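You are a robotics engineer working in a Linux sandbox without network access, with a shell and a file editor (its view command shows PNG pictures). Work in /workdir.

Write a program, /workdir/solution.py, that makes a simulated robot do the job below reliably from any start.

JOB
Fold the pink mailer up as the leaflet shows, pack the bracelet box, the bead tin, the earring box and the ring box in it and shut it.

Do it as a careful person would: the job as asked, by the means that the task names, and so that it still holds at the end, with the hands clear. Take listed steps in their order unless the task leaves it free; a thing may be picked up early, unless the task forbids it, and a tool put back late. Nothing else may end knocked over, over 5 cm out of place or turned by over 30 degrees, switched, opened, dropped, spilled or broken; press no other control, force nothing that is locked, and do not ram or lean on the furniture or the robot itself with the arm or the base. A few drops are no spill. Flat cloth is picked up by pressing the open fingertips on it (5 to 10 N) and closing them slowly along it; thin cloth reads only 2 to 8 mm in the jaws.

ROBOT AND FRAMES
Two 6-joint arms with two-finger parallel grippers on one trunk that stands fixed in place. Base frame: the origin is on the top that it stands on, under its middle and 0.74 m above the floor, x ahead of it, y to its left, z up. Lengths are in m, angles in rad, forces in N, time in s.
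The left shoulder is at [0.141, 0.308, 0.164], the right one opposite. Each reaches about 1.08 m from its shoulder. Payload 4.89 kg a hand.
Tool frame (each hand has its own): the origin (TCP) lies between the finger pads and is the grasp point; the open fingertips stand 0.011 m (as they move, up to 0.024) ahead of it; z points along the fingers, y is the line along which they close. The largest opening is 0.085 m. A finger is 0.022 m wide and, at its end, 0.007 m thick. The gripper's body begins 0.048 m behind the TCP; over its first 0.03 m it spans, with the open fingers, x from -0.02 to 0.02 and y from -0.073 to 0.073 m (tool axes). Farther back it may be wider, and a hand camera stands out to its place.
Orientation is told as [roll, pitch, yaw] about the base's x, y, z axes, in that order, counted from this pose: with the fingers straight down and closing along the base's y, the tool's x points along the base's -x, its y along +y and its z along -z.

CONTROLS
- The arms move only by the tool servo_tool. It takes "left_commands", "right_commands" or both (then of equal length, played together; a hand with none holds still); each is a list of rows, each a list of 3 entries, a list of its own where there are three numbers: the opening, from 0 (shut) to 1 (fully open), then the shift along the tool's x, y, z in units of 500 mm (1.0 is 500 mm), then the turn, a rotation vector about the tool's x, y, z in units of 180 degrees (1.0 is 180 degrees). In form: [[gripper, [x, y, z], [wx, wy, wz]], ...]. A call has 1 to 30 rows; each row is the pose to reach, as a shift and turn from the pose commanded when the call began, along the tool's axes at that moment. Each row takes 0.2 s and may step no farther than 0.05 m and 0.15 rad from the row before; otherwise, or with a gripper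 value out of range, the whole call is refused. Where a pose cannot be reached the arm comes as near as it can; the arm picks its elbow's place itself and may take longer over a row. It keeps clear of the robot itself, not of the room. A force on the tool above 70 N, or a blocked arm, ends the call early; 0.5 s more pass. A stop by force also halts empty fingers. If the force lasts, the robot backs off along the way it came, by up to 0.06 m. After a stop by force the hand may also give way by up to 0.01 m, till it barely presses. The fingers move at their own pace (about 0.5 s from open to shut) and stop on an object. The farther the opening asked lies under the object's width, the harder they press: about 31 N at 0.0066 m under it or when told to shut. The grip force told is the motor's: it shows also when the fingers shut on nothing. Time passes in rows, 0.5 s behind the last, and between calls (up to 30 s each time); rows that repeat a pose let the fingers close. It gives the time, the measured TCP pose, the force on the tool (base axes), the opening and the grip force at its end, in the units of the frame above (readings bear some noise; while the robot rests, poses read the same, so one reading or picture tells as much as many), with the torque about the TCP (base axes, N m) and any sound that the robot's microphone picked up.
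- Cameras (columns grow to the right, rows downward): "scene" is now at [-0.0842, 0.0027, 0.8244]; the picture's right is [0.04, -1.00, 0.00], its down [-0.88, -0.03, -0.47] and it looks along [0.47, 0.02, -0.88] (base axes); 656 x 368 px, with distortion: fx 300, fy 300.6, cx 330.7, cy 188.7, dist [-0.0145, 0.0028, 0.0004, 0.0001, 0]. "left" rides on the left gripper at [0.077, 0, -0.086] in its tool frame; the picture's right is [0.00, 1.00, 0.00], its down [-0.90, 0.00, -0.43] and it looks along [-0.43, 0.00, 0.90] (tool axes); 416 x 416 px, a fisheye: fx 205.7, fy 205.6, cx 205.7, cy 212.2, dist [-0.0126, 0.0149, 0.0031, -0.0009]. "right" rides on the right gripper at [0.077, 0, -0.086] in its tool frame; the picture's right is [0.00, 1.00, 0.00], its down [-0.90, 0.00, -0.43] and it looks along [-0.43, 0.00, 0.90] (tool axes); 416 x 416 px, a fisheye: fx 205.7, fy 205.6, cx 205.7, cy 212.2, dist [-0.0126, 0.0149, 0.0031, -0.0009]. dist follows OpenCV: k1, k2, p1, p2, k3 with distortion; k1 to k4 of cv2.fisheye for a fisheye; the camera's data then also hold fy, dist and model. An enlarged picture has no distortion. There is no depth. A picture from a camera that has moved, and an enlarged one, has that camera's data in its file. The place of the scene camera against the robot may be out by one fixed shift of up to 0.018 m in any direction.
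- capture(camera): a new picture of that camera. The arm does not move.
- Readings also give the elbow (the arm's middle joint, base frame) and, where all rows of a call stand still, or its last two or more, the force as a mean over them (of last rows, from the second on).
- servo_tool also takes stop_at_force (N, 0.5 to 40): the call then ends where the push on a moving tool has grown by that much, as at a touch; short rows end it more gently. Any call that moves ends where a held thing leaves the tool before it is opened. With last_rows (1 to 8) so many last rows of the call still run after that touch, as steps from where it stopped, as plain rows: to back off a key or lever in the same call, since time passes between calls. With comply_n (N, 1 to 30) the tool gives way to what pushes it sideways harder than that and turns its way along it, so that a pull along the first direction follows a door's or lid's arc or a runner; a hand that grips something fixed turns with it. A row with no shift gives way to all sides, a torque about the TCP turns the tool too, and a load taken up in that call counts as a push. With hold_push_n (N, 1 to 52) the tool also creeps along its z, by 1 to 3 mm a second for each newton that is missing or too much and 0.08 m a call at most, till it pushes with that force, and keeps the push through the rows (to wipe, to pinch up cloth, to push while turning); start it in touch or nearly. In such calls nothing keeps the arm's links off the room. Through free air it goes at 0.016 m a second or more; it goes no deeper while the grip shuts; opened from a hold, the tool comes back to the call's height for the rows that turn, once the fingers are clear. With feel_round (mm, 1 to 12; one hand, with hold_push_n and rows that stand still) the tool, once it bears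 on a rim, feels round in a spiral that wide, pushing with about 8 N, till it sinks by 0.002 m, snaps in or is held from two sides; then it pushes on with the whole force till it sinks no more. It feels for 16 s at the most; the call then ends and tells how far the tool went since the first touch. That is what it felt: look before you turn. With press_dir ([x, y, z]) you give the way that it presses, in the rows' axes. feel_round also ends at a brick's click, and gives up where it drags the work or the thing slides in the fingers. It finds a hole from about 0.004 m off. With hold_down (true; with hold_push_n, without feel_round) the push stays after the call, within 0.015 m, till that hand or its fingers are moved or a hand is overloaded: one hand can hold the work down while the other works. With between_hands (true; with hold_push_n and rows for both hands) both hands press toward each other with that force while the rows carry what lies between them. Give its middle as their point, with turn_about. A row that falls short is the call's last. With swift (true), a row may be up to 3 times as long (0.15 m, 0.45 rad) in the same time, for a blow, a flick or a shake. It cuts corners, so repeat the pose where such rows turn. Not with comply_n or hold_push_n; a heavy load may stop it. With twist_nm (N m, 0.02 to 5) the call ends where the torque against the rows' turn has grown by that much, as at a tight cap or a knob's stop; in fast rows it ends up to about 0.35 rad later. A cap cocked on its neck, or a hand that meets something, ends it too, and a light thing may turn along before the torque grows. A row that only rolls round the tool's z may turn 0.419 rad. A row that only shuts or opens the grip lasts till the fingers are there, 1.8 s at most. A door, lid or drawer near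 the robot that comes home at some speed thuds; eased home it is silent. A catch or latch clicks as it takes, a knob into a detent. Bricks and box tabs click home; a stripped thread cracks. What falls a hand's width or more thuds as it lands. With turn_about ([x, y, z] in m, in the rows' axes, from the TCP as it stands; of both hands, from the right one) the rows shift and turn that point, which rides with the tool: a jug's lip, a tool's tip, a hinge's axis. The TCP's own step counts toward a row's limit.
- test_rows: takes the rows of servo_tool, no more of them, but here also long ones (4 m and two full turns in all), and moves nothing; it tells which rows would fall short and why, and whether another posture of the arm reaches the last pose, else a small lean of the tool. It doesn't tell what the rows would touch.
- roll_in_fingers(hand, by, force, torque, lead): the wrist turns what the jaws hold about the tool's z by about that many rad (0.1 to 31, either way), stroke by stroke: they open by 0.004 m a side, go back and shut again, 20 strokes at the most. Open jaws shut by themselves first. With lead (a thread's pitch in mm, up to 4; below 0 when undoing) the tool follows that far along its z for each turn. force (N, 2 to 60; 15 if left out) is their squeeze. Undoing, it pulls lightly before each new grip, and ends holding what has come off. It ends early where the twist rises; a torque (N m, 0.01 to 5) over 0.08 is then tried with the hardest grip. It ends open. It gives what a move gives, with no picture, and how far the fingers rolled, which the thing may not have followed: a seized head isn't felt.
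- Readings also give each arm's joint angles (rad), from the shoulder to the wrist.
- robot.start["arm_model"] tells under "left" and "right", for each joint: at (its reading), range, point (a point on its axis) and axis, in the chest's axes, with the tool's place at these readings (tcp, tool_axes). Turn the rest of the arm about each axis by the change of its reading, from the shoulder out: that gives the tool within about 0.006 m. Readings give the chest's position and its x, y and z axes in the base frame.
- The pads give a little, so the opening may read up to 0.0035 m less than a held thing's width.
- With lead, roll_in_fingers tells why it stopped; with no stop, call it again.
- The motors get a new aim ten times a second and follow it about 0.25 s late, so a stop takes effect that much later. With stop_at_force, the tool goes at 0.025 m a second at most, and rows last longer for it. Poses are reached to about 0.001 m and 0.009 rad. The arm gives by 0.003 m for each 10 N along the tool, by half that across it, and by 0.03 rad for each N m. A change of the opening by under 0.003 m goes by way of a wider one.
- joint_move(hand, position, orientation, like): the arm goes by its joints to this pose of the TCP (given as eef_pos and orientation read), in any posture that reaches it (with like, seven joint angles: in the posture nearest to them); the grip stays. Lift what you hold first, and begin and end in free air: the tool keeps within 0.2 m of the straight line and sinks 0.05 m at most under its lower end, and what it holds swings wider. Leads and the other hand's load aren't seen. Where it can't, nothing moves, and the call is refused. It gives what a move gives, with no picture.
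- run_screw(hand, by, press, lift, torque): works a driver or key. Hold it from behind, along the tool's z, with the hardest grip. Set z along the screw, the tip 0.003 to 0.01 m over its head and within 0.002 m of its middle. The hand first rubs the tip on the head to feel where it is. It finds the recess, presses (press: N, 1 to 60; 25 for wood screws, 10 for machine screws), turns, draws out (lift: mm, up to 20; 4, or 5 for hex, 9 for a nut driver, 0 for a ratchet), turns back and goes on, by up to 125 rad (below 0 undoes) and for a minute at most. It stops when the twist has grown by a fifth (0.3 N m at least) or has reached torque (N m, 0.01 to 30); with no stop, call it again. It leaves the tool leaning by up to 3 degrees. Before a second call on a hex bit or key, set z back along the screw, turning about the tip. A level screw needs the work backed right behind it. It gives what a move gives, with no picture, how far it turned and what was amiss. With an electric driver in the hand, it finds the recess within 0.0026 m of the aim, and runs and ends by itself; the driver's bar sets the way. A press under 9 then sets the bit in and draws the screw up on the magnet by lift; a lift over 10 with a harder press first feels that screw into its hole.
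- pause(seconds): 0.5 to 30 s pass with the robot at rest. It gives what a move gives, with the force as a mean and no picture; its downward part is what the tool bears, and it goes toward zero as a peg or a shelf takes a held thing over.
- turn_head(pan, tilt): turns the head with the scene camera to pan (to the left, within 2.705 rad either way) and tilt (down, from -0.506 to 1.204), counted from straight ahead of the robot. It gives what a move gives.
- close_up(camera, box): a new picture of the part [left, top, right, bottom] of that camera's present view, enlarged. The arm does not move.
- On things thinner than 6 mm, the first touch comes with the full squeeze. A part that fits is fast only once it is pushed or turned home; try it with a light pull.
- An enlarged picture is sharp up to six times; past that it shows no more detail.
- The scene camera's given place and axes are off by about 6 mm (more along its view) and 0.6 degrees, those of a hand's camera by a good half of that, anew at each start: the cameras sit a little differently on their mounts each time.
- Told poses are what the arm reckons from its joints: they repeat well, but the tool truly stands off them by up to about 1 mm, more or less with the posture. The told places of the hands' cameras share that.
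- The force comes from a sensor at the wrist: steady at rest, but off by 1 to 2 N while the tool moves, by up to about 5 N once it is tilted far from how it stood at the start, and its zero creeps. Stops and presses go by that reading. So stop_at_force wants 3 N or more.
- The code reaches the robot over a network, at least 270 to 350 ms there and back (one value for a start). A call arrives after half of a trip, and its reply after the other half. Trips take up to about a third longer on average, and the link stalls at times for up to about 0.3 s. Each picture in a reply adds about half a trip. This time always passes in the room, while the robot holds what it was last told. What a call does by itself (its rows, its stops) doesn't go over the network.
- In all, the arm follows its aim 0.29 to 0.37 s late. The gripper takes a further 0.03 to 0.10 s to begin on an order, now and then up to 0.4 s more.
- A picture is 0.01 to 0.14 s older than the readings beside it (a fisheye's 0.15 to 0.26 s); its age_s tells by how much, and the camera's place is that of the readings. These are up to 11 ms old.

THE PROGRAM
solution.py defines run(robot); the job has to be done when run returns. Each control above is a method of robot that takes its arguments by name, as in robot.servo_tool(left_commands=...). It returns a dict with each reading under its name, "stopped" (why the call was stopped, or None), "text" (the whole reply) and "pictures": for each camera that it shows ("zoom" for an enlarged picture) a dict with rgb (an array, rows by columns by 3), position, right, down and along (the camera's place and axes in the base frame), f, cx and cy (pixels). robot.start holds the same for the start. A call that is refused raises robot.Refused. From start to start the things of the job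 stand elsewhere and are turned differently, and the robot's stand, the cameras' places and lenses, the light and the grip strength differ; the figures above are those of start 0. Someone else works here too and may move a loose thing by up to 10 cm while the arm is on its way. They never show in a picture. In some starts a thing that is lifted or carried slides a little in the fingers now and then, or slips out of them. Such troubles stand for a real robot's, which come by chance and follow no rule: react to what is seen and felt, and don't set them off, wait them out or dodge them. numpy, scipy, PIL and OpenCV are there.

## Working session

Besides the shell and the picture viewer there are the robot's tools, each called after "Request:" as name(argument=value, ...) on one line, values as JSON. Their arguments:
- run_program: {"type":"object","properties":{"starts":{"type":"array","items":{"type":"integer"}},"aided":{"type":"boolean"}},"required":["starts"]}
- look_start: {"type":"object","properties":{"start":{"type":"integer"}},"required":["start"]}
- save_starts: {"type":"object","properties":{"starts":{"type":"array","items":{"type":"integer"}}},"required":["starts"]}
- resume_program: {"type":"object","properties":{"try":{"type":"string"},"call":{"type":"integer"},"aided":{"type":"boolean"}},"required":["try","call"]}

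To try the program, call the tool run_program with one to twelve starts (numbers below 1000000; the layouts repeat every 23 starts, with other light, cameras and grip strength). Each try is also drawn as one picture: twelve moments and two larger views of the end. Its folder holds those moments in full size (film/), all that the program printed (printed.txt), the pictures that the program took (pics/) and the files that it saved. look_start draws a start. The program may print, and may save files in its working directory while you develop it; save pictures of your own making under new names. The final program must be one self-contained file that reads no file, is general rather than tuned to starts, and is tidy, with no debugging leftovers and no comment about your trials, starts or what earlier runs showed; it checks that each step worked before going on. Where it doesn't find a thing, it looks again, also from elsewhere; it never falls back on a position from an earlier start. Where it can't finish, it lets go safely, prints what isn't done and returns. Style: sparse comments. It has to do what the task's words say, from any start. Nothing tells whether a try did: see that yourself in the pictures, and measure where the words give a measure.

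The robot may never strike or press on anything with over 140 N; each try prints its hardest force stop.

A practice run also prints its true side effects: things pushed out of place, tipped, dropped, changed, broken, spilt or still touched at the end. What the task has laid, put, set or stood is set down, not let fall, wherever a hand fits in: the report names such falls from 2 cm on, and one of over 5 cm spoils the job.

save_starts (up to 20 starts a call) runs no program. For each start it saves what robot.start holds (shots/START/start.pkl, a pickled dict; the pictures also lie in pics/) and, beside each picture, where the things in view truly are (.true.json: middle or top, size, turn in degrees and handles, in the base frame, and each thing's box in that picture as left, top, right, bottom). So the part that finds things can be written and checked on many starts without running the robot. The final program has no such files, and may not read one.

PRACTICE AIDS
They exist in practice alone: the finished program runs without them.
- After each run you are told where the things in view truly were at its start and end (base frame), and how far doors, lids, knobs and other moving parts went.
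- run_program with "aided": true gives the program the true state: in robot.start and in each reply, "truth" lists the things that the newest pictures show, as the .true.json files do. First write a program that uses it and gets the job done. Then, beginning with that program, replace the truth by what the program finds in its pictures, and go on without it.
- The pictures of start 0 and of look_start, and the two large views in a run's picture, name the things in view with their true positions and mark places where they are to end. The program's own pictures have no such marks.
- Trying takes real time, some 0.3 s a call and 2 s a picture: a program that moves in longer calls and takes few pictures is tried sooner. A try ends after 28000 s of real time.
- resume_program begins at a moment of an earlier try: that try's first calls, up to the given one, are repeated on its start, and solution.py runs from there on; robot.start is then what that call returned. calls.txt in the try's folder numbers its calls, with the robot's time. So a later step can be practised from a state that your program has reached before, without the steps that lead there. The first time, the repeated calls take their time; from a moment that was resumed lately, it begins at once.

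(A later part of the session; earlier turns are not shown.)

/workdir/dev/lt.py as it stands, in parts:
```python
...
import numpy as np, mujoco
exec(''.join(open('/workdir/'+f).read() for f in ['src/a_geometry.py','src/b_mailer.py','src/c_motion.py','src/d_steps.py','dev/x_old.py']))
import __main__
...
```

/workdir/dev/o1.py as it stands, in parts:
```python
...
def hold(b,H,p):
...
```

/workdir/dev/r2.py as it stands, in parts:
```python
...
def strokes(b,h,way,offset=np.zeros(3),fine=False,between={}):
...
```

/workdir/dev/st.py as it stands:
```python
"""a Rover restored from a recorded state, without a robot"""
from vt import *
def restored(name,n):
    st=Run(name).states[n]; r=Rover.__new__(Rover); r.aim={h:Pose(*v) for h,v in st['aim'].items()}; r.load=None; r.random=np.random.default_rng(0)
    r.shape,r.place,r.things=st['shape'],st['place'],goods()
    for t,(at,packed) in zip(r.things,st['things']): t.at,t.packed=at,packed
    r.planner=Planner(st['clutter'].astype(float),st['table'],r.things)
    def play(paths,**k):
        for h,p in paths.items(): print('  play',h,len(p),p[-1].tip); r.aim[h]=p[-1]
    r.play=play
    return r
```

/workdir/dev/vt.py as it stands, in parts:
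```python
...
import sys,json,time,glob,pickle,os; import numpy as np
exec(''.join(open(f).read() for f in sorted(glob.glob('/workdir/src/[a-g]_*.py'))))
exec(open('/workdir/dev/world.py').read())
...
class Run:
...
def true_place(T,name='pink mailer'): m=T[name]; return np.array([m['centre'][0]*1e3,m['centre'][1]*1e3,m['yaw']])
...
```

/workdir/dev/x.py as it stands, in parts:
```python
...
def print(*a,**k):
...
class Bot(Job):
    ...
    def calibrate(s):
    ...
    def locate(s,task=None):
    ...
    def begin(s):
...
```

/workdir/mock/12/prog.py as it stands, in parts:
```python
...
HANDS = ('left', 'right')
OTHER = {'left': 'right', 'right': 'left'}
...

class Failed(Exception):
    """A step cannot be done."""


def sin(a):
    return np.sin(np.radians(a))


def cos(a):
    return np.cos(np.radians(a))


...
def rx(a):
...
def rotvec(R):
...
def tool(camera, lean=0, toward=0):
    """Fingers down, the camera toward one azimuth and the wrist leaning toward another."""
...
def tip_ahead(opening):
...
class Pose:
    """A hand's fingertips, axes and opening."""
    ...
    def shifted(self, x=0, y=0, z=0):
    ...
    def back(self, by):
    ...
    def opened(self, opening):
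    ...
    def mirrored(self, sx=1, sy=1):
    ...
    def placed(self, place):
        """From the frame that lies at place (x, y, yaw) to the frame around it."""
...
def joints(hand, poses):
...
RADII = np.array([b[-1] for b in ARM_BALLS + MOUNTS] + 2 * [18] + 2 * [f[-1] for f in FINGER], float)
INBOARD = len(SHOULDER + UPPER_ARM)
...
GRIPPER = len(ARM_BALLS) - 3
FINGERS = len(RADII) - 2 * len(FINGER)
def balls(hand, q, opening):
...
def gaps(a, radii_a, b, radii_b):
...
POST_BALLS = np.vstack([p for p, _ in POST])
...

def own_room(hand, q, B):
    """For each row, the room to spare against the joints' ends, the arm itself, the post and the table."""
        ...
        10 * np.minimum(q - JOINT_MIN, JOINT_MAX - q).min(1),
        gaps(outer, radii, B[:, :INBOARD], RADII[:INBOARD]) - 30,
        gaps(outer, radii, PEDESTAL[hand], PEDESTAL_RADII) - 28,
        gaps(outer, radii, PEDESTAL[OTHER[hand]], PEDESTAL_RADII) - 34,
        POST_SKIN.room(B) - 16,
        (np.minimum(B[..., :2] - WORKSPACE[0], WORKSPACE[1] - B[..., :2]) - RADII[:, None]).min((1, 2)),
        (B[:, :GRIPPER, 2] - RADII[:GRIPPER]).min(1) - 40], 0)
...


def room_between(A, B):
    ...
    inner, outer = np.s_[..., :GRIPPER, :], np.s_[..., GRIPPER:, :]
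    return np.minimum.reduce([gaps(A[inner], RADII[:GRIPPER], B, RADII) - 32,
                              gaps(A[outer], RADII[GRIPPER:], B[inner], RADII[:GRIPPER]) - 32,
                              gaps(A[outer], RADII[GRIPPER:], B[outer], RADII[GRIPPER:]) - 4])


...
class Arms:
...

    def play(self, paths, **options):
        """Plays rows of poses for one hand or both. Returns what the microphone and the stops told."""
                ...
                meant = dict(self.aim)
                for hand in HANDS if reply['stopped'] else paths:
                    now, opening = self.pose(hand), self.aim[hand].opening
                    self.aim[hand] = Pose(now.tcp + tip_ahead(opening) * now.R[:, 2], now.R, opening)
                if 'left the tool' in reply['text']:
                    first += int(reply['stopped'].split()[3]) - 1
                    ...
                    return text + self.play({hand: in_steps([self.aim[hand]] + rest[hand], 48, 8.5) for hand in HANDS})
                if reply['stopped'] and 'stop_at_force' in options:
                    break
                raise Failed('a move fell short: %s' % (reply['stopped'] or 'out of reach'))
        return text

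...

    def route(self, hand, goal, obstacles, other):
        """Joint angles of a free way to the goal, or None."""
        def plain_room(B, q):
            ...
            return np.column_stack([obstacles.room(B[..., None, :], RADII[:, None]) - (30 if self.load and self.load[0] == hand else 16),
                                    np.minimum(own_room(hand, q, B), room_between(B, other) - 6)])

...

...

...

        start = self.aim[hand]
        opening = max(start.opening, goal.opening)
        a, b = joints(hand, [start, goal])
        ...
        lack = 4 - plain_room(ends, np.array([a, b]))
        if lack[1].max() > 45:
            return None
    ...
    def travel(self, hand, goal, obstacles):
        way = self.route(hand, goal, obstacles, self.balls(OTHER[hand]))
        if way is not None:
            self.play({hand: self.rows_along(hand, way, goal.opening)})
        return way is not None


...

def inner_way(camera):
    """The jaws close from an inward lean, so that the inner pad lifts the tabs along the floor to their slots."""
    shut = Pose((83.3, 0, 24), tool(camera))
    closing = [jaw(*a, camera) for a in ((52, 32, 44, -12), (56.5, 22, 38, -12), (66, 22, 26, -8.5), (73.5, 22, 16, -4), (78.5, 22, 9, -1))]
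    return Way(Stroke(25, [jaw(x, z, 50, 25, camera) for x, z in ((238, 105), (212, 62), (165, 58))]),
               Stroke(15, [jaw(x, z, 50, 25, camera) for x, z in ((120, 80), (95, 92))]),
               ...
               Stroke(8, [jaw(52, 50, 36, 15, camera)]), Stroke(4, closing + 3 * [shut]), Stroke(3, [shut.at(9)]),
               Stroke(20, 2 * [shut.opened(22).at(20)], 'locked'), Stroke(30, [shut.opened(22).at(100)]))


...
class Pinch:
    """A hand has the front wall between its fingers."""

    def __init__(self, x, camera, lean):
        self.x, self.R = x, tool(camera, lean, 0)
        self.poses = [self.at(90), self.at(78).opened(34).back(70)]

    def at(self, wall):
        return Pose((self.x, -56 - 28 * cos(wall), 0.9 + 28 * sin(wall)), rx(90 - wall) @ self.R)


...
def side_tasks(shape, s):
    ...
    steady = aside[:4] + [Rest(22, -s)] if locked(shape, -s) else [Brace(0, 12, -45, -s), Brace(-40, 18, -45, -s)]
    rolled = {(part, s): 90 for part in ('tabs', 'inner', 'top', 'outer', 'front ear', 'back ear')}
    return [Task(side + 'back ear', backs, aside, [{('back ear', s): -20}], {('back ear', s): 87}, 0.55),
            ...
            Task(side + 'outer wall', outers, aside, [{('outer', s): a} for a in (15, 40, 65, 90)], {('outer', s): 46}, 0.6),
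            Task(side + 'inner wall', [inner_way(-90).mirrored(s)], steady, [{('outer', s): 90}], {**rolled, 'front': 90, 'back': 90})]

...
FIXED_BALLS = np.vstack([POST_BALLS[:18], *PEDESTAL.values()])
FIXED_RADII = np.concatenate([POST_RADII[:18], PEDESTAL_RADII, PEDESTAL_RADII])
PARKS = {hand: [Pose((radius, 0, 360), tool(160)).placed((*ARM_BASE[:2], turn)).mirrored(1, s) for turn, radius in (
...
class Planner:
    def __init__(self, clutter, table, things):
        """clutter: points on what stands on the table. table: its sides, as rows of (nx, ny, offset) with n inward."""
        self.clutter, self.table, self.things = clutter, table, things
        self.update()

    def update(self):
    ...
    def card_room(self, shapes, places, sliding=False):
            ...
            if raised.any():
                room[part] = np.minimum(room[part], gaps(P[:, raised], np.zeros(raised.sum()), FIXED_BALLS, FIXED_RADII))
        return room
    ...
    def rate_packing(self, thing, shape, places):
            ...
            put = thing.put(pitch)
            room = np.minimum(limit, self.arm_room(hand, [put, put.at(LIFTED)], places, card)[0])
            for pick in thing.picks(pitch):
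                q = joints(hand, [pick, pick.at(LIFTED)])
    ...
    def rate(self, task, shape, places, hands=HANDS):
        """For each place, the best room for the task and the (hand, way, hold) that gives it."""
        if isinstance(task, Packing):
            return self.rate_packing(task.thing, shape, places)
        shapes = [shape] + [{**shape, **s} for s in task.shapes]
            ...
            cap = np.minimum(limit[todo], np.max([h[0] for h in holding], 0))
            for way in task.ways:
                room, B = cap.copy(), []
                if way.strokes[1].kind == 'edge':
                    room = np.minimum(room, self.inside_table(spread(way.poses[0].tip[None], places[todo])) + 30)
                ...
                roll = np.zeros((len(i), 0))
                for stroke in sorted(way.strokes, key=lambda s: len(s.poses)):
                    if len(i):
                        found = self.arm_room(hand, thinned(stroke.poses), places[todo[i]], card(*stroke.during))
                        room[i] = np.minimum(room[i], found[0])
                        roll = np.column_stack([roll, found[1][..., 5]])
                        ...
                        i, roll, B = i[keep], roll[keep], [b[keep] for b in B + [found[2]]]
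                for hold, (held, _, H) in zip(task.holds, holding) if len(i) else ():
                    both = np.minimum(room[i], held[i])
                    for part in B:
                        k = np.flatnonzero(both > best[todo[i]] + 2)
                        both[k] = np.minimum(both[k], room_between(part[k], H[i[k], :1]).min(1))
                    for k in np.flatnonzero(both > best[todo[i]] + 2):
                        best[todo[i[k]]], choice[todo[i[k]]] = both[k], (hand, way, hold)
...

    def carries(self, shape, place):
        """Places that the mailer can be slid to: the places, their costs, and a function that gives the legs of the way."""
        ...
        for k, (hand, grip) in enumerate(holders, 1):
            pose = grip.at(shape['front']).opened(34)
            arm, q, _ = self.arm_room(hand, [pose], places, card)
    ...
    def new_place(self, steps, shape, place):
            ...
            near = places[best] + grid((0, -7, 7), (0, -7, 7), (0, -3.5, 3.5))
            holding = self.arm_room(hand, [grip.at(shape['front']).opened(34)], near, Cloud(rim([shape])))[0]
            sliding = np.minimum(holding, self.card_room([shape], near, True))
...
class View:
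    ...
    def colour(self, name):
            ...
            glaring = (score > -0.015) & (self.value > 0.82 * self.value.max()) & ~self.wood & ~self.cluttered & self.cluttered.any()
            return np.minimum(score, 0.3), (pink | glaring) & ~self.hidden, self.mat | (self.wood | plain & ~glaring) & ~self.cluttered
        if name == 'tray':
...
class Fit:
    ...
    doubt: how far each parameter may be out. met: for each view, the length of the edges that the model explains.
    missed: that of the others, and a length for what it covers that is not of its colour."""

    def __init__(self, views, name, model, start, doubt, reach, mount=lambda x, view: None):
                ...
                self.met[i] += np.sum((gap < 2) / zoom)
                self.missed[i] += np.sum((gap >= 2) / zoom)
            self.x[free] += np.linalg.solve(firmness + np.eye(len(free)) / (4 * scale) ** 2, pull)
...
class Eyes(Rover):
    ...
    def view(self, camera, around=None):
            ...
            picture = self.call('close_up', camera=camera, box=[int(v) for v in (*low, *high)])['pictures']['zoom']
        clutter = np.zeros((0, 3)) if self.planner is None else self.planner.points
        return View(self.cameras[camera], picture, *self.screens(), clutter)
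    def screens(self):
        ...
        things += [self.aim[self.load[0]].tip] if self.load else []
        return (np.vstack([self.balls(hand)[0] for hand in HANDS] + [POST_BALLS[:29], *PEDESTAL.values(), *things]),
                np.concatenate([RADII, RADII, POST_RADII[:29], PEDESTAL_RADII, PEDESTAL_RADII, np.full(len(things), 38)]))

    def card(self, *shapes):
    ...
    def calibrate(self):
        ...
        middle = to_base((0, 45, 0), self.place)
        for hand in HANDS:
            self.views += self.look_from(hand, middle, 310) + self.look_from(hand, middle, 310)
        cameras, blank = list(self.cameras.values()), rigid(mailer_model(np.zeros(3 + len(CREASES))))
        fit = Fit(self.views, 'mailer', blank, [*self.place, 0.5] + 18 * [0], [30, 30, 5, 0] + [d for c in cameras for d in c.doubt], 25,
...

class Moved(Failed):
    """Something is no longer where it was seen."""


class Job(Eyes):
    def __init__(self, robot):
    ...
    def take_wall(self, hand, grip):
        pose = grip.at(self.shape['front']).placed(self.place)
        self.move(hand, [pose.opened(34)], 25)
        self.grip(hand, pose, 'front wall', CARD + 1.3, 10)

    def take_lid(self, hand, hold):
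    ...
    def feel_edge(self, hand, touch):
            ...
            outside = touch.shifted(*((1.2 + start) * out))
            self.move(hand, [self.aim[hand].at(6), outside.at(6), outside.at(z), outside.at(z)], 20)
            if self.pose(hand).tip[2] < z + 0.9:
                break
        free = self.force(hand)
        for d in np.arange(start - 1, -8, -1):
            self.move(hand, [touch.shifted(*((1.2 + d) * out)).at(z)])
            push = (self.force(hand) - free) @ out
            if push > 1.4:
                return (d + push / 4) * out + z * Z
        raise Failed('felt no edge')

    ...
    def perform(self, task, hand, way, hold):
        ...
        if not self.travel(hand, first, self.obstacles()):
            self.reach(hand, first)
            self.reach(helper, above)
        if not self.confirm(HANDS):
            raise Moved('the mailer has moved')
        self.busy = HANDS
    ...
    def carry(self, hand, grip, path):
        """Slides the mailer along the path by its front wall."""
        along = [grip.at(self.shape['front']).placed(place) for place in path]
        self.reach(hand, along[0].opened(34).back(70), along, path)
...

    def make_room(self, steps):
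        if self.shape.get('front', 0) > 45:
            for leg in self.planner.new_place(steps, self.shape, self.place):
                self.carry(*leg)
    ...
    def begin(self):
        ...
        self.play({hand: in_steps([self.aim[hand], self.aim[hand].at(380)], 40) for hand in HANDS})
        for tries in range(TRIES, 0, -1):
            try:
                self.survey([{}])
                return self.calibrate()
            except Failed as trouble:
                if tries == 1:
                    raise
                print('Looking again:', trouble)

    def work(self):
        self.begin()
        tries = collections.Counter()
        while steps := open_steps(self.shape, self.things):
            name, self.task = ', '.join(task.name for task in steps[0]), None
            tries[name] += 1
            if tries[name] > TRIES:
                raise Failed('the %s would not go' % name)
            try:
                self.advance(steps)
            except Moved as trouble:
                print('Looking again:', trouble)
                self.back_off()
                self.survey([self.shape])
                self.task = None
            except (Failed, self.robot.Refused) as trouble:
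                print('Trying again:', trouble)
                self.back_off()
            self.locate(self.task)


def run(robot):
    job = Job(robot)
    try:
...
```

```bash
cd /workdir; cat > /tmp/e1.py <<'EOF'
import re
def sub(f,a,b,n=1):
    s=open(f).read(); assert s.count(a)>=1,(f,a); assert n==0 or s.count(a)==n,(f,a,s.count(a)); open(f,'w').write(s.replace(a,b))
A,C,D,E,F,G,H=['src/'+n+'.py' for n in ('a_geometry','c_motion','d_steps','e_plan','f_vision','g_eyes','h_job')]
sub(A,'''class Failed(Exception):
    """A step cannot be done."""
''','''class Failed(Exception):
    """A step cannot be done."""


class OutOfReach(Failed):
    """The robot keeps an arm from a pose."""


class Moved(Failed):
    """Something is no longer where it was seen."""
''')
sub(H,'''class Moved(Failed):
    """Something is no longer where it was seen."""


''','')
sub(C,'''def own_room(hand, q, B):''','''def strict(room):
    """The robot refuses to come too near itself, so a lack of that room weighs more."""
    return np.minimum(room, 5 * room)


def own_room(hand, q, B):''')
sub(C,'''        gaps(outer, radii, B[:, :INBOARD], RADII[:INBOARD]) - 30,
        gaps(outer, radii, PEDESTAL[hand], PEDESTAL_RADII) - 28,
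        gaps(outer, radii, PEDESTAL[OTHER[hand]], PEDESTAL_RADII) - 34,
        POST_SKIN.room(B) - 16,
''','''        strict(gaps(outer, radii, B[:, :INBOARD], RADII[:INBOARD]) - 32),
        strict(gaps(outer, radii, PEDESTAL[hand], PEDESTAL_RADII) - 28),
        strict(gaps(outer, radii, PEDESTAL[OTHER[hand]], PEDESTAL_RADII) - 34),
        strict(POST_SKIN.room(B) - 16),
''')
sub(C,'''    return np.minimum.reduce([gaps(A[inner], RADII[:GRIPPER], B, RADII) - 32,
                              gaps(A[outer], RADII[GRIPPER:], B[inner], RADII[:GRIPPER]) - 32,
''','''    return np.minimum.reduce([strict(gaps(A[inner], RADII[:GRIPPER], B, RADII) - 35),
                              strict(gaps(A[outer], RADII[GRIPPER:], B[inner], RADII[:GRIPPER]) - 35),
''')
sub(C,'''    def play(self, paths, **options):''','''    def measured_aim(self, hand):
        now, opening = self.pose(hand), self.aim[hand].opening
        return Pose(now.tcp + tip_ahead(opening) * now.R[:, 2], now.R, opening)

    def settle(self, hand):
        """Rows count from the commanded pose, which a push leaves unknown. In free air it is the measured one."""
        now, aim = self.measured_aim(hand), self.aim[hand]
        if np.linalg.norm(now.tip - aim.tip) > 1.5 or np.linalg.norm(rotvec(now.R.T @ aim.R)) > 0.017:
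            self.aim[hand] = now

    def play(self, paths, **options):''')
sub(C,'''                for hand in HANDS if reply['stopped'] else paths:
                    now, opening = self.pose(hand), self.aim[hand].opening
                    self.aim[hand] = Pose(now.tcp + tip_ahead(opening) * now.R[:, 2], now.R, opening)
''','''                self.aim.update({hand: self.measured_aim(hand) for hand in (HANDS if reply['stopped'] else paths)})
''')
sub(C,'''                if reply['stopped'] and 'stop_at_force' in options:
                    break
                raise Failed('a move fell short: %s' % (reply['stopped'] or 'out of reach'))
''','''                if not reply['stopped']:
                    raise OutOfReach('a pose is out of reach')
                if 'stop_at_force' not in options:
                    raise Failed('a move was ' + reply['stopped'])
                break
''')
sub(C,"def route(self, hand, goal, obstacles, other):","def route(self, hand, goal, obstacles, margin):")
sub(C,"np.minimum(own_room(hand, q, B), room_between(B, other) - 6)])","np.minimum(own_room(hand, q, B), room_between(B, other) - 6) - margin])")
sub(C,"        start = self.aim[hand]\n        opening = max","        start, other = self.aim[hand], self.balls(OTHER[hand])\n        opening = max")
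sub(C,"        if lack[1].max() > 45:","        if lack[1, :-1].max() > 45 or lack[1, -1] > 21 + margin:")
sub(C,'''        way = self.route(hand, goal, obstacles, self.balls(OTHER[hand]))
        if way is not None:
            self.play({hand: self.rows_along(hand, way, goal.opening)})
        return way is not None''','''        """False if there is no free way. Where the robot refuses one, the next keeps wider of it."""
        for margin in (0, 15, 30):
            self.settle(hand)
            way = self.route(hand, goal, obstacles, margin)
            if way is None:
                break
            with contextlib.suppress(OutOfReach):
                self.play({hand: self.rows_along(hand, way, goal.opening)})
                return True
        return False''')
# steps
sub(D,'''    """A hand has the front wall between its fingers."""

    def __init__(self, x, camera, lean):
        self.x, self.R = x, tool(camera, lean, 0)
        self.poses = [self.at(90), self.at(78).opened(34).back(70)]

    def at(self, wall):
        return Pose((self.x, -56 - 28 * cos(wall), 0.9 + 28 * sin(wall)), rx(90 - wall) @ self.R)
''','''    """A hand has the front wall upright between its fingers."""

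    def __init__(self, x, camera, lean):
        self.pose = Pose((x, -56, 29), tool(camera, lean, 0))
        self.poses = [self.pose, self.pose.opened(34).back(70)]
''')
sub(E,"pose = grip.at(shape['front']).opened(34)","pose = grip.pose.opened(34)")
sub(E,"[grip.at(shape['front']).opened(34)]","[grip.pose.opened(34)]")
sub(H,'''        pose = grip.at(self.shape['front']).placed(self.place)
        self.move(hand, [pose.opened(34)], 25)
        self.grip(hand, pose, 'front wall', CARD + 1.3, 10)
''','''        astride = grip.pose.opened(34).shifted(y=-40 * cos(self.shape['front'])).placed(self.place)
        self.move(hand, [astride.back(45), astride], 25)
        self.grip(hand, grip.pose.placed(self.place), 'front wall', CARD + 1.3, 10)
''')
sub(H,"along = [grip.at(self.shape['front']).placed(place) for place in path]","along = [grip.pose.placed(place) for place in path]")
sub(D,'''def inner_way(camera):
    """The jaws close from an inward lean, so that the inner pad lifts the tabs along the floor to their slots."""
    shut''','''def inner_way(camera, sagging):
    """The jaws close from an inward lean, so that the inner pad lifts the tabs along the floor to their slots.
    A sagging front wall is pushed upright first, or its ear would be in the way."""
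    upright = [Pose((50, y, z), tool(camera), 50) for y, z in ((-95, 120), (-95, 45), (-67, 45), (-67, 45), (-80, 60), (-80, 120))]
    shut''')
sub(D,'''    return Way(Stroke(25, [jaw(x, z, 50, 25, camera) for x, z in ((238, 105), (212, 62), (165, 58))]),''','''    return Way(*[Stroke(20, upright + [jaw(238, 115, 50, 25, camera)])][:sagging],
               Stroke(25, [jaw(x, z, 50, 25, camera) for x, z in ((238, 105), (212, 62), (165, 58))]),''')
sub(D,"Stroke(20, 2 * [shut.opened(22).at(20)], 'locked'), Stroke(30, [shut.opened(22).at(100)]))","Stroke(20, 2 * [shut.opened(40).at(20)], 'locked'), Stroke(30, [shut.opened(40).at(100)]))")
sub(D,"    rolled = {","    inner = inner_way(-90, not locked(shape, -s) and 0 < shape.get('front', 0) < 85).mirrored(s)\n    rolled = {")
sub(D,"[inner_way(-90).mirrored(s)]","[inner]")
sub(D,"*[Stroke(20, upright + [jaw(238, 115, 50, 25, camera)])][:sagging],","*[Stroke(20, upright + [jaw(238, 115, 50, 25, camera)])] if sagging else (),")
# planner
sub(E,"FIXED_RADII = np.concatenate([POST_RADII[:18], PEDESTAL_RADII, PEDESTAL_RADII])","FIXED_RADII = np.concatenate([POST_RADII[:3] + 9, POST_RADII[3:18] + 3, PEDESTAL_RADII, PEDESTAL_RADII])")
sub(E,"np.minimum(room[part], gaps(P[:, raised]","np.minimum(room[part], 3 * gaps(P[:, raised]")
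sub(E,'''        self.clutter, self.table, self.things = clutter, table, things
''','''        self.clutter, self.table, self.things = clutter, table, things
        self.handicap = collections.Counter()
''')
sub(E,'''            room = np.minimum(limit, self.arm_room(hand, [put, put.at(LIFTED)], places, card)[0])
''','''            room = np.minimum(limit, self.arm_room(hand, [put, put.at(LIFTED)], places, card)[0]) - self.handicap[thing.name, hand, pitch]
''')
sub(E,'''            for way in task.ways:
                room, B = cap.copy(), []
''','''            for w, way in enumerate(task.ways):
                room, B = cap.copy(), []
''')
sub(E,'''                for stroke in sorted(way.strokes, key=lambda s: len(s.poses)):
                    if len(i):
                        found = self.arm_room(hand, thinned(stroke.poses), places[todo[i]], card(*stroke.during))
''','''                ends = [Stroke(0, [way.poses[k]], None, way.strokes[k].during) for k in (0, -1)]
                for stroke in ends + sorted(way.strokes, key=lambda s: len(s.poses)):
                    if len(i):
                        found = self.arm_room(hand, thinned(stroke.poses), places[todo[i]], card(*stroke.during))
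''')
sub(E,'''                for hold, (held, _, H) in zip(task.holds, holding) if len(i) else ():
                    both = np.minimum(room[i], held[i])
                    for part in B:
                        k = np.flatnonzero(both > best[todo[i]] + 2)
                        both[k] = np.minimum(both[k], room_between(part[k], H[i[k], :1]).min(1))
''','''                for h, (hold, (held, _, H)) in enumerate(zip(task.holds, holding)) if len(i) else ():
                    both = np.minimum(room[i], held[i])
                    for n, part in enumerate(B):
                        k = np.flatnonzero(both > best[todo[i]] + 2)
                        both[k] = np.minimum(both[k], room_between(part[k], H[i[k], :2 if n < 2 else 1]).min(1))
                    both -= self.handicap[task.name, hand, 'way', w] + self.handicap[task.name, hand, 'hold', h]
''')
sub(E,'''    def carries(self, shape, place):''','''    def tried(self, task, choice):
        """A second try at the task is to be made in another way, if one has about as much room."""
        if isinstance(task, Packing):
            self.handicap[task.name, choice[0], choice[2]] += 8
        else:
            self.handicap[task.name, choice[0], 'way', task.ways.index(choice[1])] += 5
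            self.handicap[task.name, choice[0], 'hold', task.holds.index(choice[2])] += 5

    def carries(self, shape, place):''')
sub(H,'''    def make_room(self, steps):
''','''    def make_room(self, steps):
        self.planner.handicap.clear()
''')
sub(H,'''        if isinstance(task, Packing):
            self.pack''','''        self.planner.tried(task, choice)
        if isinstance(task, Packing):
            self.pack''')
sub(H,'''            self.reach(hand, first)
            self.reach(helper, above)
''','''            self.reach(hand, first)
            if not self.travel(helper, above, self.obstacles()):
                raise Failed('no free way for both arms')
''')
sub(H,'''            self.move(hand, [self.aim[hand].at(6), outside.at(6), outside.at(z), outside.at(z)], 20)
            if self.pose(hand).tip[2] < z + 0.9:
                break
        free = self.force(hand)
        for d in np.arange(start - 1, -8, -1):
            self.move(hand, [touch.shifted(*((1.2 + d) * out)).at(z)])
            push = (self.force(hand) - free) @ out
            if push > 1.4:
                return (d + push / 4) * out + z * Z
''','''            self.move(hand, [self.aim[hand].at(6), outside.at(6), outside.at(4), outside.at(4)], 20)
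            free = self.force(hand)
            self.move(hand, 2 * [outside.at(z)])
            if self.pose(hand).tip[2] < z + 0.9:
                break
        for d in np.arange(start - 1, -8, -1):
            z += 0.25 * (self.force(hand)[2] - free[2] > 1)
            self.move(hand, [touch.shifted(*((1.2 + d) * out)).at(z)])
            force = self.force(hand) - free
            push = force @ out - max(force[2], 0)
            if push > 1.6:
                return (d + push / 4) * out + z * Z
''')
sub(G,'''        clutter = np.zeros((0, 3)) if''','''        for hand in HANDS:
            self.settle(hand)
        clutter = np.zeros((0, 3)) if''')
sub(H,'''        for tries in range(TRIES, 0, -1):
            try:
                self.survey([{}])
                return self.calibrate()
            except Failed as trouble:
                if tries == 1:
                    raise
                print('Looking again:', trouble)

    def work(self):
        self.begin()
''','''        self.survey([{}])
        self.calibrate()

    def persist(self, action, *arguments):
        for left in (2, 1, 0):
            try:
                return action(*arguments)
            except (Failed, self.robot.Refused) as trouble:
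                if not left:
                    raise
                print('Once more:', trouble)

    def work(self):
        self.persist(self.begin)
''')
sub(H,'''            except Moved as trouble:
                print('Looking again:', trouble)
                self.back_off()
                self.survey([self.shape])
                self.task = None
            except (Failed, self.robot.Refused) as trouble:
                print('Trying again:', trouble)
                self.back_off()
            self.locate(self.task)
''','''            except (Failed, self.robot.Refused) as trouble:
                print('Trying again:', trouble)
                self.persist(self.back_off)
                if isinstance(trouble, Moved):
                    self.task = None
                    self.persist(self.survey, [self.shape])
            self.persist(self.locate, self.task)
''')
EOF
python3 /tmp/e1.py && grep -n "push\b" runs/039_start35/log.txt | head -3; grep -h "feel_edge" runs/039_start35/log.txt | cut -c1-130 | head -40; cat dev/why.py | head -30
```

```text
  31 t78/240/7 feel_edge [1 -1 1 1]  | l[   0.6 -134.     0.7] F[0.  0.4 0.4] w52
  32 t79/243/7 feel_edge [1 -1 1 1]  | l[   0.6 -132.9    1.1] F[-0.2 -0.1  0.9] w52
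  33 t81/248/7 feel_edge [1 -2 1 1]  | l[   0.5 -132.     1.1] F[-0.1 -0.6  0.7] w52
  34 t82/250/7 feel_edge [1 -2 1 1]  | l[   0.8 -131.3    1.2] F[-0.1 -2.   0.5] w52
  65 t177/550/32 feel_edge [-1 -0 1 1]  | l[-24.9 301.7  -0. ] F[-0.2 -0.1  0.8] w52
  66 t178/553/32 feel_edge [-2 0 1 1]  | l[-25.1 300.4   0.2] F[0.1 0.  0.5] w52
  67 t179/555/32 feel_edge [-2 0 1 1]  | l[-24.7 299.6   0.2] F[0.1 0.3 0.4] w52
  68 t180/558/32 feel_edge [-2 0 1 1]  | l[-25.1 298.2   0.4] F[-0.2  0.7  0.6] w52
  69 t182/560/32 feel_edge [-1 1 1 1]  | l[-24.9 297.6   0.1] F[-0.3  1.4  0.6] w52
  193 t501/1321/54 feel_edge [-1 -0 1 0]  | l[-231.9    0.5    0.4] F[-0.1  0.3  0.9] w51
  194 t502/1322/54 feel_edge [-0 1 1 0]  | l[-231.3    0.1    0.2] F[-0.5 -0.1  0.8] w51
  195 t503/1324/54 feel_edge [-0 1 1 0]  | l[-230.     0.4    0.3] F[-0.5 -0.2  0.4] w51
  196 t504/1326/54 feel_edge [-0 1 1 0]  | l[-229.2    0.2    0.4] F[-0.2 -0.2  0.2] w51
  197 t506/1328/54 feel_edge [-0 1 1 0]  | l[-228.5    1.1    0.3] F[-0.5 -0.6  0.5] w51
  198 t507/1330/54 feel_edge [-0 1 1 0]  | l[-228.3    1.     0.2] F[-3.1  0.9  0.7] w51
  216 t538/1416/56 feel_edge [3 0 1 0]  | r[226.2   1.    0.8] F[-15.8  -1.1  27.8] w54
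  217 t539/1419/56 feel_edge [3 0 1 0]  | r[226.3   1.1   0.9] F[-13.6  -2.   27. ] w54
  236 t569/1530/57 feel_edge [1 -1 1 -0]  | r[231.9  -0.1   0.2] F[-1.1  0.   1. ] w52
  237 t570/1535/57 feel_edge [1 -1 1 -0]  | r[231.6   0.2  -0.3] F[ 2.1 -1.4  0.8] w52
  255 t600/1637/59 feel_edge [1 -1 1 -0]  | r[231.8  -0.1   0.1] F[0.2 0.  0. ] w51
  256 t601/1642/59 feel_edge [1 -1 1 -0]  | r[231.3   0.3   0. ] F[ 2.2 -0.4  1.3] w52
  274 t630/1737/61 feel_edge [0 -0 1 -0] rt=-1 ri=11 | r[231.9   0.9  -0.1] F[-0.1 -0.6  0.5] w51
  275 t632/1740/61 feel_edge [0 -0 1 -0]  | r[231.4   0.9   0.1] F[ 2.7 -0.9  1.1] w52
from plan import *
names=['sh']*3+['up']*len(UPPER_ARM)+['el']*3+['fo']*len(FOREARM)+['w1']*5+['w2']*3+['ba']*6+['mount']*5+['kn']*2+['fi']*6
def why(P,h,poses,place,card):
    ps=[p.placed(place) for p in poses]; q=joints(h,ps); B=balls(h,q,np.array([p.opening for p in ps])); outer,radii=B[:,OUTBOARD-5:],RADII[OUTBOARD-5:]
    c=card.room(to_local(np.nan_to_num(B[:,:LINKS]),place)[...,None,:],RADII[:LINKS,None])-6
    T=dict(joint=10*np.minimum(q-JOINT_MIN,JOINT_MAX-q).min(1),self=gaps(outer,radii,B[:,:INBOARD],RADII[:INBOARD])-30,ped=gaps(outer,radii,PEDESTAL[h],PEDESTAL_RADII)-28,post=gaps(B,RADII,POST_BALLS,POST_RADII)-16,table=(B[:,:GRIPPER,2]-RADII[:GRIPPER]).min(1)-40,things=P.cloud.room(B[:,OUTBOARD:],RADII[OUTBOARD:])-3,card=c.min(1))
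    return ' '.join('%s=%.0f@%d%s'%(k,v.min(),v.argmin(),names[c[v.argmin()].argmin()] if k=='card' else 'q%d'%(np.minimum(q-JOINT_MIN,JOINT_MAX-q)[v.argmin()].argmin()+1) if k=='joint' else '') for k,v in T.items() if not v.min()>15)
def explain(P,task,shape,place,hands=HANDS,top=3):
    shapes=[shape]+[{**shape,**s} for s in task.shapes]; card=functools.cache(lambda *d:Cloud(rim(shapes[slice(*d)]))); pl=np.array(place,float)
    print(task.name,pl.round(),'card',P.card_room(shapes,pl[None]).round(),'rate',P.rate(task,shape,pl[None])[0].round())
    for h in hands:
        r=[min(P.arm_room(h,s.poses,pl[None],card(*s.during))[0][0] for s in w.strokes) for w in task.ways]
        for i in np.argsort(r)[::-1][:top]: print('  ',h,'way',i,'%.0f'%r[i],'|'.join(why(P,h,s.poses,pl,card(*s.during)) for s in task.ways[i].strokes))
        print('     holds by other',['%.0f %s'%(P.arm_room(OTHER[h],x.poses,pl[None],card(0,None))[0][0],why(P,OTHER[h],x.poses,pl,card(0,None))) for x in task.holds])
```

```bash
cd /workdir; cat > /tmp/sub.py <<'EOF'
def sub(f,a,b,n=1):
    s=open(f).read(); assert s.count(a)>=1,(f,a); assert n==0 or s.count(a)==n,(f,a,s.count(a)); open(f,'w').write(s.replace(a,b))
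A,B,C,D,E,F,G,H=['/workdir/src/'+n+'.py' for n in ('a_geometry','b_mailer','c_motion','d_steps','e_plan','f_vision','g_eyes','h_job')]
EOF
cp /tmp/sub.py dev/sub.py
cat > /tmp/e2.py <<'EOF'
from sub import *
sub(H,"if push > 1.6:","if push > np.interp(d, (1, 3), (1.6, 2.6)):")
sub(F,"self.mat | (self.wood | plain & ~glaring) & ~self.cluttered","(self.mat | (self.wood | plain & ~glaring) & ~self.cluttered) & ~self.hidden")
sub(F,"self.missed[i] += np.sum((gap >= 2) / zoom)","self.missed[i] += np.sum((gap >= 2) * (apart < 50 * zoom) / zoom)")
sub(F,"missed: that of the others, and a length for what it covers that is not of its colour.","missed: that of the others nearby, and a length for what it covers that is not of its colour.")
sub(G,'''        return (np.vstack([self.balls(hand)[0] for hand in HANDS] + [POST_BALLS[:29], *PEDESTAL.values(), *things]),
                np.concatenate([RADII, RADII, POST_RADII[:29], PEDESTAL_RADII, PEDESTAL_RADII, np.full(len(things), 38)]))
''','''        groups = [(POST_BALLS[:29], POST_RADII[:29]), (np.reshape(things, (-1, 3)), len(things) * [38])]
        for hand in HANDS:
            B = self.balls(hand)[0]
            linkage = [B[FINGERS - 4:FINGERS].mean(0), *(B[FINGERS - 2:FINGERS] + B[FINGERS + 2::3]) / 2]
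            groups += [(B, RADII), (linkage, (30, 20, 20)), (PEDESTAL[hand], PEDESTAL_RADII)]
        return [np.concatenate(part) for part in zip(*groups)]
''')
EOF
cd /tmp && python3 e2.py; cd /workdir; cat dev/shf.py; ls dev
```

```text
"""dev/py dev/shf.py start:n ... draws the view with the fitted model"""
from vt import *
ims=[]
for a in sys.argv[1:]:
    name,n=a.split(':'); n=int(n); R=Run(name if '_' in name else '039_start'+name); f=[f for f in R.fits if n in f['views']][0]; v=R.view(n)
    place=true_place(f['truth']); shape={**f['shape'],**f['fresh']}
    o=mailer_model([*place,*[shape.get(c,0) for c in CREASES]]); im=draw(v,'mailer',o,k=416/max(v.size)*1.2)
    cov=v.cover([v.project(p) for p in o])&v.colour('mailer')[2]; cov=cv2.resize(np.uint8(cov),im.shape[1::-1],interpolation=0)>0; im[cov]=im[cov]//2+np.uint8([127,0,0])
    cv2.putText(im,a,(5,18),0,.6,(255,255,0),2); ims.append(im)
montage(ims,4,'/tmp/m.png')
ang.py
base0.py
bot0.py
bot1.py
cal.py
cam.py
clear.py
col.py
d1.py
d2.py
dbg.py
diag.py
e.py
e1.py
e12.py
e2.py
e3.py
e4.py
e5.py
f2.py
f3.py
fm.py
ik.py
kin.py
l1.py
l2.py
l3.py
last.sh
loc.py
lrun.py
lt.py
mk.sh
mock.py
mockbot.py
mocks.sh
n2.py
near.py
o1.py
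ops.py
ortho.npy
p2.py
p3.py
p4.py
p5.py
p6.py
plan.py
py
q.py
r1.py
r2.py
r3.py
r4.py
s0.py
shf.py
show.py
sim.py
sim_tabs.py
st.py
sub.py
sum.py
t1.py
t2.py
t3.py
v.py
v1.py
v2.py
v3.py
v4.py
v5.py
v6.py
v7.py
v8.py
vt.py
why.py
world.py
x.py
x_ctx9.py
x_old.py
```

```bash
cd /workdir; cat > dev/v9.py <<'EOF'
"""refit recorded confirms with the present code"""
from vt import *
for name in sys.argv[1:]:
    R=Run(name); N=len(RADII)
    for n,d in R.views.items():
        k,r=d['screens']
        if '039' in name:
            add=[]
            for B in (k[:N],k[N:2*N]): add+=[B[FINGERS-4:FINGERS].mean(0),*(B[FINGERS-2:FINGERS]+B[FINGERS+2::3])/2]
            d['screens']=(np.vstack([k,add]),np.concatenate([r,2*[30,20,20]]))
    V=functools.lru_cache(12)(R.view); bad=0; tot=0; worst=[]
    for f in R.fits:
        if f['tag']=='calibrate': continue
        views=[V(n) for n in f['views']]
        fit=fit_mailer(views,true_place(f['truth']),{**f['shape'],**{k:v for k,v in f['fresh'].items() if not locked(f['shape'],side_of(k))}},5); tot+=1
        if not fit.agrees: bad+=1; print(' ',name,f['tag'],f['n'],[(v.camera.name[0],v.n,int(a),int(b)) for v,a,b in zip(views,fit.met,fit.missed) if b>=0.6*a+120],'err',fit.place-true_place(f['truth']))
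    print(name,bad,'of',tot,flush=True)
EOF
ls runs | grep 039; (dev/py dev/v9.py 039_start{8,23,24,58,32,35} > /tmp/o1 &  dev/py dev/v9.py 039_start{60,74,7,48,49,56} > /tmp/o2; wait); cat /tmp/o1 /tmp/o2 | cut -c1-170
```

```text
039_start23
039_start24
039_start32
039_start35
039_start48
039_start49
039_start56
039_start60
039_start7
039_start73
039_start74
039_start8
039_start8 0 of 53
039_start23 0 of 42
039_start24 0 of 47
039_start60 0 of 30
039_start74 0 of 53
  039_start7 confirm 124 [('s', 113, 13, 1568), ('r', 117, 5, 2009)] err [-0.4  1.3 -0.5]
  039_start7 confirm 232 [('l', 232, 352, 636)] err [-1.4 -0.5  0.8]
039_start7 2 of 22
039_start48 0 of 28
039_start49 0 of 7
  039_start56 locate 301 [('s', 296, 0, 919), ('l', 297, 0, 1561)] err [ 0. -0.  0.]
  039_start56 locate 305 [('s', 302, 8, 5772), ('l', 303, 48, 1596)] err [13.3 14.6  1.1]
  039_start56 locate 308 [('s', 306, 7, 5818), ('l', 307, 45, 1589)] err [13.  15.7  1.2]
  039_start56 locate 311 [('s', 309, 8, 5805), ('l', 310, 37, 1611)] err [12.5 15.   1.1]
  039_start56 locate 314 [('s', 312, 7, 5810), ('l', 313, 43, 1611)] err [12.4 15.   1. ]
039_start56 5 of 32Traceback (most recent call last):
  File "/workdir/dev/v9.py", line 4, in <module>
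    R=Run(name); N=len(RADII)
  File "/workdir/dev/vt.py", line 13, in __init__
    f=open(s.dir+'/records.pkl','rb')
FileNotFoundError: [Errno 2] No such file or directory: '/workdir/runs/039_start58/records.pkl'
```

```bash
cd /workdir; (dev/py dev/v9.py 039_start{32,35} > /tmp/o1 &  dev/py dev/v9.py 039_start73 > /tmp/o2; wait); cat /tmp/o1 /tmp/o2 | cut -c1-170; grep -n "VISION BAD t\|VISION BAD map\|  map\|no free\|^CHOOSE\|^CARRY\|^SHOVE" runs/039_start32/log.txt | cut -c1-150; grep -B1 "VISION BAD thing" runs/039_start{32,60}/log.txt | cut -c1-200
```

```text
039_start32 0 of 17
  039_start35 locate 399 [('s', 394, 0, 914), ('l', 395, 10, 3458), ('r', 396, 0, 1547)] err [-0.6  1.7  0.6]
  039_start35 locate 402 [('s', 400, 0, 9335), ('r', 401, 50, 1186)] err [ 4.2 11.9 -0.1]
  039_start35 locate 405 [('s', 403, 0, 9421), ('r', 404, 50, 1171)] err [ 3.6 10.8 -0. ]
039_start35 3 of 36
  039_start73 confirm 89 [('s', 81, 554, 996), ('l', 82, 442, 542)] err [1.  0.  0.5]
039_start73 1 of 24
4:  map tray [ 326.2 -397.7  224.6] error [ 43.2 -70.7   1.6]
5:VISION BAD tray
6:  map leaflet [486.4 156.3 260.4] error [ 4.4 -9.7 -0.6]
12:  map tray [ 281.3 -324.9   43.6] error [-1.7  2.1  0.6]
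13:  map leaflet [484.1 167.1 260.7] error [ 2.1  1.1 -0.3]
22:VISION BAD thing
23:CHOOSE 21 t59/182/8 front wall room -5 ('left', 0, 0, 'Press')
24:SHOVE 21 t59/182/8 left [ 43.5 179.4 273. ] -> [ 42.5 199.4 273. ]
33:CHOOSE 31 t79/258/9 front wall room 14 ('left', 4, 2, 'Press')
54:CHOOSE 57 t138/436/11 back wall room -15 ('right', 6, 0, 'Press')
55:CARRY 57 t138/497/30 right 2 5 [ 41.9 198.8 272.7] -> [ 88.9 178.8 232.7]
66:CHOOSE 68 t180/586/31 back wall room 6 ('right', 0, 8, 'Press')
91:CHOOSE 95 t244/755/33 back wall room 6 ('right', 4, 8, 'Press')
116:  map tray [ 280.5 -324.2   43.2] error [-2.5  2.8  0.2]
117:  map leaflet [484.4 167.5 260.7] error [ 2.4  1.5 -0.3]
119:CHOOSE 127 t316/930/41 right back ear room -20 None
120:CARRY 127 t316/937/45 right 2 6 [ 83.8 176.  233.8] -> [183.8 156.  283.8]
130:CHOOSE 138 t352/1002/46 right back ear room 18 ('right', 0, 3, 'Pinch')
133:PRINT Trying again: no free way for the left arm
135:CHOOSE 141 t366/1032/50 right back ear room 18 ('right', 0, 3, 'Pinch')
136:PRINT Trying again: no free way for the left arm
138:CHOOSE 142 t366/1051/53 right back ear room 18 ('right', 0, 3, 'Pinch')
139:PRINT Trying again: no free way for the left arm
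141:CHOOSE 143 t366/1072/57 right back ear room 18 ('right', 0, 3, 'Pinch')
142:PRINT Trying again: no free way for the left arm
144:CHOOSE 144 t366/1089/60 right back ear room 18 ('right', 0, 3, 'Pinch')
145:PRINT Trying again: no free way for the left arm
runs/039_start32/log.txt-  spot scene 21 ring box [ 344.4 -390.5   43.1    6. ] error [-17.6  19.5   4.1   0. ]
runs/039_start32/log.txt:VISION BAD thing
--
runs/039_start60/log.txt-  spot scene 20 earring box [ 94.  277.8  -0.9   5.9] error [ 6.  -1.2 -0.9 -0.1]
runs/039_start60/log.txt:VISION BAD thing
runs/039_start60/log.txt-  spot scene 20 ring box [ 14.6 285.8  -8.1   6. ] error [ 6.6  0.8 -0.1 -0. ]
runs/039_start60/log.txt:VISION BAD thing
```

```bash
cd /workdir; grep -n "TRUTH moved\|^CARRY\|^SHOVE\|  map" runs/039_start8/log.txt | cut -c1-170 | head -20; sed -n 48,60p runs/039_start8/log.txt | cut -c1-200; grep -h "TRUTH moved" runs/039_start*/log.txt | grep -v "box\|tin" | cut -c1-150
```

```text
4:  map tray [229.7 255.3 164.3] error [ 2.7 11.3  0.3]
5:  map leaflet [-171.9 -134.2   93.9]
11:  map tray [226.3 242.5 344.2] error [-0.7 -1.5  0.2]
12:  map leaflet [-175.  -143.2   93.8]
41:CARRY 44 t104/427/42 right 8 14 [ 236.4 -120.5   89.7] -> [ 256.4 -180.5  -30.3]
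47:    TRUTH moved bead tin [240. 287.  18.] -> [254. 290.  17.] -15.0 0
48:    TRUTH moved earring box [217. 210.  18.] -> [240. 211.  17.] -6.0 0
49:    TRUTH moved ring box [195. 134.  18.] -> [226. 133.  17.] -14.0 0
106:  map tray [245.  244.4 350.3] error [18.   0.4  6.3]
107:  map leaflet [-174.9 -143.2   93.8]
111:    TRUTH moved order tray [227. 244.   7.] -> [246. 246.   6.] -10.0 0
143:CARRY 161 t428/1235/64 left 8 7 [ 247.6 -152.6   -7.2] -> [ 280.6 -172.6  -70.7]
349:    TRUTH moved bracelet box [261. 361.  16.] -> [268. 367.  20.] -11.0 0
351:    TRUTH moved bracelet box [268. 367.  20.] -> [268. 367. 119.] -11.0 0
353:    TRUTH moved bracelet box [268. 367. 119.] -> [ 274. -103.  255.] -141.0 8
354:    TRUTH moved bracelet box [ 274. -103.  255.] -> [ 245. -143.  112.] -158.0 10
359:    TRUTH moved bracelet box [ 245. -143.  112.] -> [ 245. -143.   82.] -159.0 10
361:    TRUTH moved bracelet box [ 245. -143.   82.] -> [ 245. -143.   16.] -158.0 10
368:  map tray [244.9 244.6 170.2] error [-1.1 -1.4  0.2]
369:  map leaflet [-175.3 -143.3   93.9] error [ 1.7 -1.3 -0.1]
    TRUTH moved earring box [217. 210.  18.] -> [240. 211.  17.] -6.0 0
    TRUTH moved ring box [195. 134.  18.] -> [226. 133.  17.] -14.0 0
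  51 t157/515/43 carry [-59 -21 1 -120]  | r[-131.1  -33.1   23. ] F[-1.  -0.4  1.6] w2
  52 t158/519/43 let_go [1 1 1 0]  | r[ 47.5 -55.3  23.7] F[ 0.6 -0.1 -0.2] w30
  53 t160/521/43 let_go [1 1 1 0]  | r[ 72.6 -57.2  88.2] F[ 0.4  0.3 -0.7] w30
LOCATE 55 t160/536/43 place [ 258.4 -178.9  -29.6] error [ 0.2 -1.2 -0.4] views [('s', 54), ('r', 55)] met [1679. 1429.] missed [ 0. 40.] doubt [0.3 0.2 0.1] | wrong  | true rfe=-8 f=87 lfe=-8
CHOOSE 55 t160/536/43 back wall room 16 ('left', 5, 8, 'Press')
  56 t164/542/43 travel [0 -1 1 -0]  | r[ 56.1 -32.1  88.9] F[ 0.4 -0.1  0. ] w0
  57 t168/547/43 travel [0 -1 1 -0]  | l[-24.5 283.2  60.2] F[-0.5  0.3  0.1] w51
CONFIRM 59 t168/566/43 place [ 258.5 -179.   -29.6] error [ 0.1 -1.1 -0.4] views [('s', 54), ('r', 55), ('l', 58), ('r', 59)] met [1679. 1449.  292. 1059.] missed [ 0. 25. 58. 19.] doubt [0.2 0.2 0.1]
  60 t171/569/43 hold_down [0 -1 1 -0] f=87 | r[ 37.8 -14.2   4.7] F[ 0.8 -0.   0.9] w0
  61 t172/572/43 hold_down [0 -1 1 -0]  | r[ 38.  -14.    3.7] F[-1.9 -8.2 23.1] w0
  63 t176/580/43 follow [0 -1 1 -0]  | l[-24.2 283.6   5.2] F[-0.8  0.1 -0.4] w51
    TRUTH moved order tray [227. 244.   7.] -> [246. 246.   6.] -10.0 0
```

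```bash
cd /workdir; cat > /tmp/d.py <<'EOF'
from st import *
R=Run('039_start8'); print(sorted(R.states))
r=restored('039_start8',44); P=r.planner
steps=open_steps(r.shape,r.things); t=time.time()
legs=P.new_place(steps,r.shape,r.place); print(time.time()-t)
for hand,grip,path in legs:
    fine=np.vstack([np.linspace(a,b,5)[:-1] for a,b in zip(path,path[1:])])
    print(hand,path,P.card_room([r.shape],fine,True).reshape(-1,4))
print(sorted(Run('039_start32').states))
r=restored('039_start32',138)
print({h:(r.aim[h].tip,joints(h,[r.aim[h]])) for h in HANDS})
steps=open_steps(r.shape,r.things); task=steps[0][0]
room,c=r.planner.rate(task,r.shape,r.place[None]); hand,way,hold=c[0]; print(room,hand,task.holds.index(hold))
held,above=(p.placed(r.place) for p in hold.poses); print(above.tip,joints(OTHER[hand],[above]))
try: r.reach(OTHER[hand],above,[held])
except Failed as e: print(e)
print({h:(r.aim[h].tip,joints(h,[r.aim[h]])) for h in HANDS})
EOF
dev/py /tmp/d.py; sed -n 128,136p runs/039_start32/log.txt | cut -c1-200
```

```text
[16, 44, 55, 84, 100, 121, 139, 161, 171, 183, 198, 213, 236, 261, 289, 307, 328, 344, 360, 377, 399, 404, 422, 426, 440, 445, 460, 470, 490]
37.57631969451904
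right [[ 236.4 -120.5   89.7]
 [ 256.4 -140.5   79.7]
 [ 256.4 -140.5   69.7]
 [ 256.4 -160.5   59.7]
 [ 256.4 -180.5   49.7]
 [ 256.4 -200.5   39.7]
 [ 256.4 -220.5   29.7]
 [ 256.4 -240.5   19.7]
 [ 256.4 -240.5    9.7]
 [ 256.4 -240.5   -0.3]
 [ 256.4 -240.5  -10.3]
 [ 256.4 -220.5  -20.3]
 [ 256.4 -200.5  -20.3]
 [ 236.4 -180.5  -20.3]] [[-4.3 -5.4 -2.9 -5.2]
 [ 0.5 -2.8  6.7 16.3]
 [25.5 36.  37.  35.4]
 [33.9 31.5 30.3 28.7]
 [29.6 28.3 25.9 27.1]
 [27.8 27.2 28.1 28.5]
 [29.  28.3 28.1 25.1]
 [24.5 20.1 14.4 23. ]
 [19.5 27.1 25.9 19. ]
 [24.2 17.9 20.2 14.7]
 [22.9 20.8 26.3 27.2]
 [32.5 30.1 27.8 26.2]
 [25.2 19.7 12.5  5.7]]
[16, 31, 57, 68, 95, 127, 138, 141, 142, 143, 144, 145]
{'left': (array([-35.8, 683.1, 360. ]), array([[-138.6,  -33. ,  107.4,   74.4,   90. ,   -8.6]])), 'right': (array([114.6, 178.6,  98.2]), array([[ 74.8,  23.2,  95. , 113.7,  96.4, -28.6]]))}
[16.4] right 3
[120.7 172.1  99. ] [[ 44.6 -35.5 147.3 111.8  90.  -31.6]]
  136 t352/988/46 let_go [-1 0 1 0]  | r[-39.2 -61.4  98.5] F[0.3 1.3 0.2] w30
LOCATE 138 t352/1001/46 place [182.2 156.4 283.8] error [-0.2  1.8  0.2] views [('s', 137), ('r', 138)] met [710. 807.] missed [ 3. 29.] doubt [0.3 0.3 0.1] | wrong  | true l=-33 b=78 lbe=-11 f=87 lfe
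CHOOSE 138 t352/1002/46 right back ear room 18 ('right', 0, 3, 'Pinch')
  139 t360/1010/46 travel [-0 2 1 0]  | r[ 248.3 -427.6  360.5] F[0.1 0.6 0. ] w30
  140 t366/1019/48 travel [-0 2 1 0]  | r[609.4  63.6 358. ] F[0.1 0.3 0.1] w30
PRINT Trying again: no free way for the left arm
LOCATE 141 t366/1031/50 place [182.  156.4 283.8] error [-0.1  2.1  0.2] views [('s', 141)] met [1411.] missed [0.] doubt [0.3 0.3 0.1] | wrong  | true l=-33 b=78 lbe=-11 f=87 lfe=-25 rfe=-7
CHOOSE 141 t366/1032/50 right back ear room 18 ('right', 0, 3, 'Pinch')
PRINT Trying again: no free way for the left armTraceback (most recent call last):
  File "/tmp/d.py", line 15, in <module>
    try: r.reach(OTHER[hand],above,[held])
         ~~~~~~~^^^^^^^^^^^^^^^^^^^^^^^^^^
  File "<string>", line 1454, in reach
  File "<string>", line 1442, in park
  File "<string>", line 1442, in <genexpr>
  File "<string>", line 503, in travel
  File "<string>", line 406, in settle
  File "<string>", line 401, in measured_aim
  File "<string>", line 390, in pose
AttributeError: 'Rover' object has no attribute 'reply'
```

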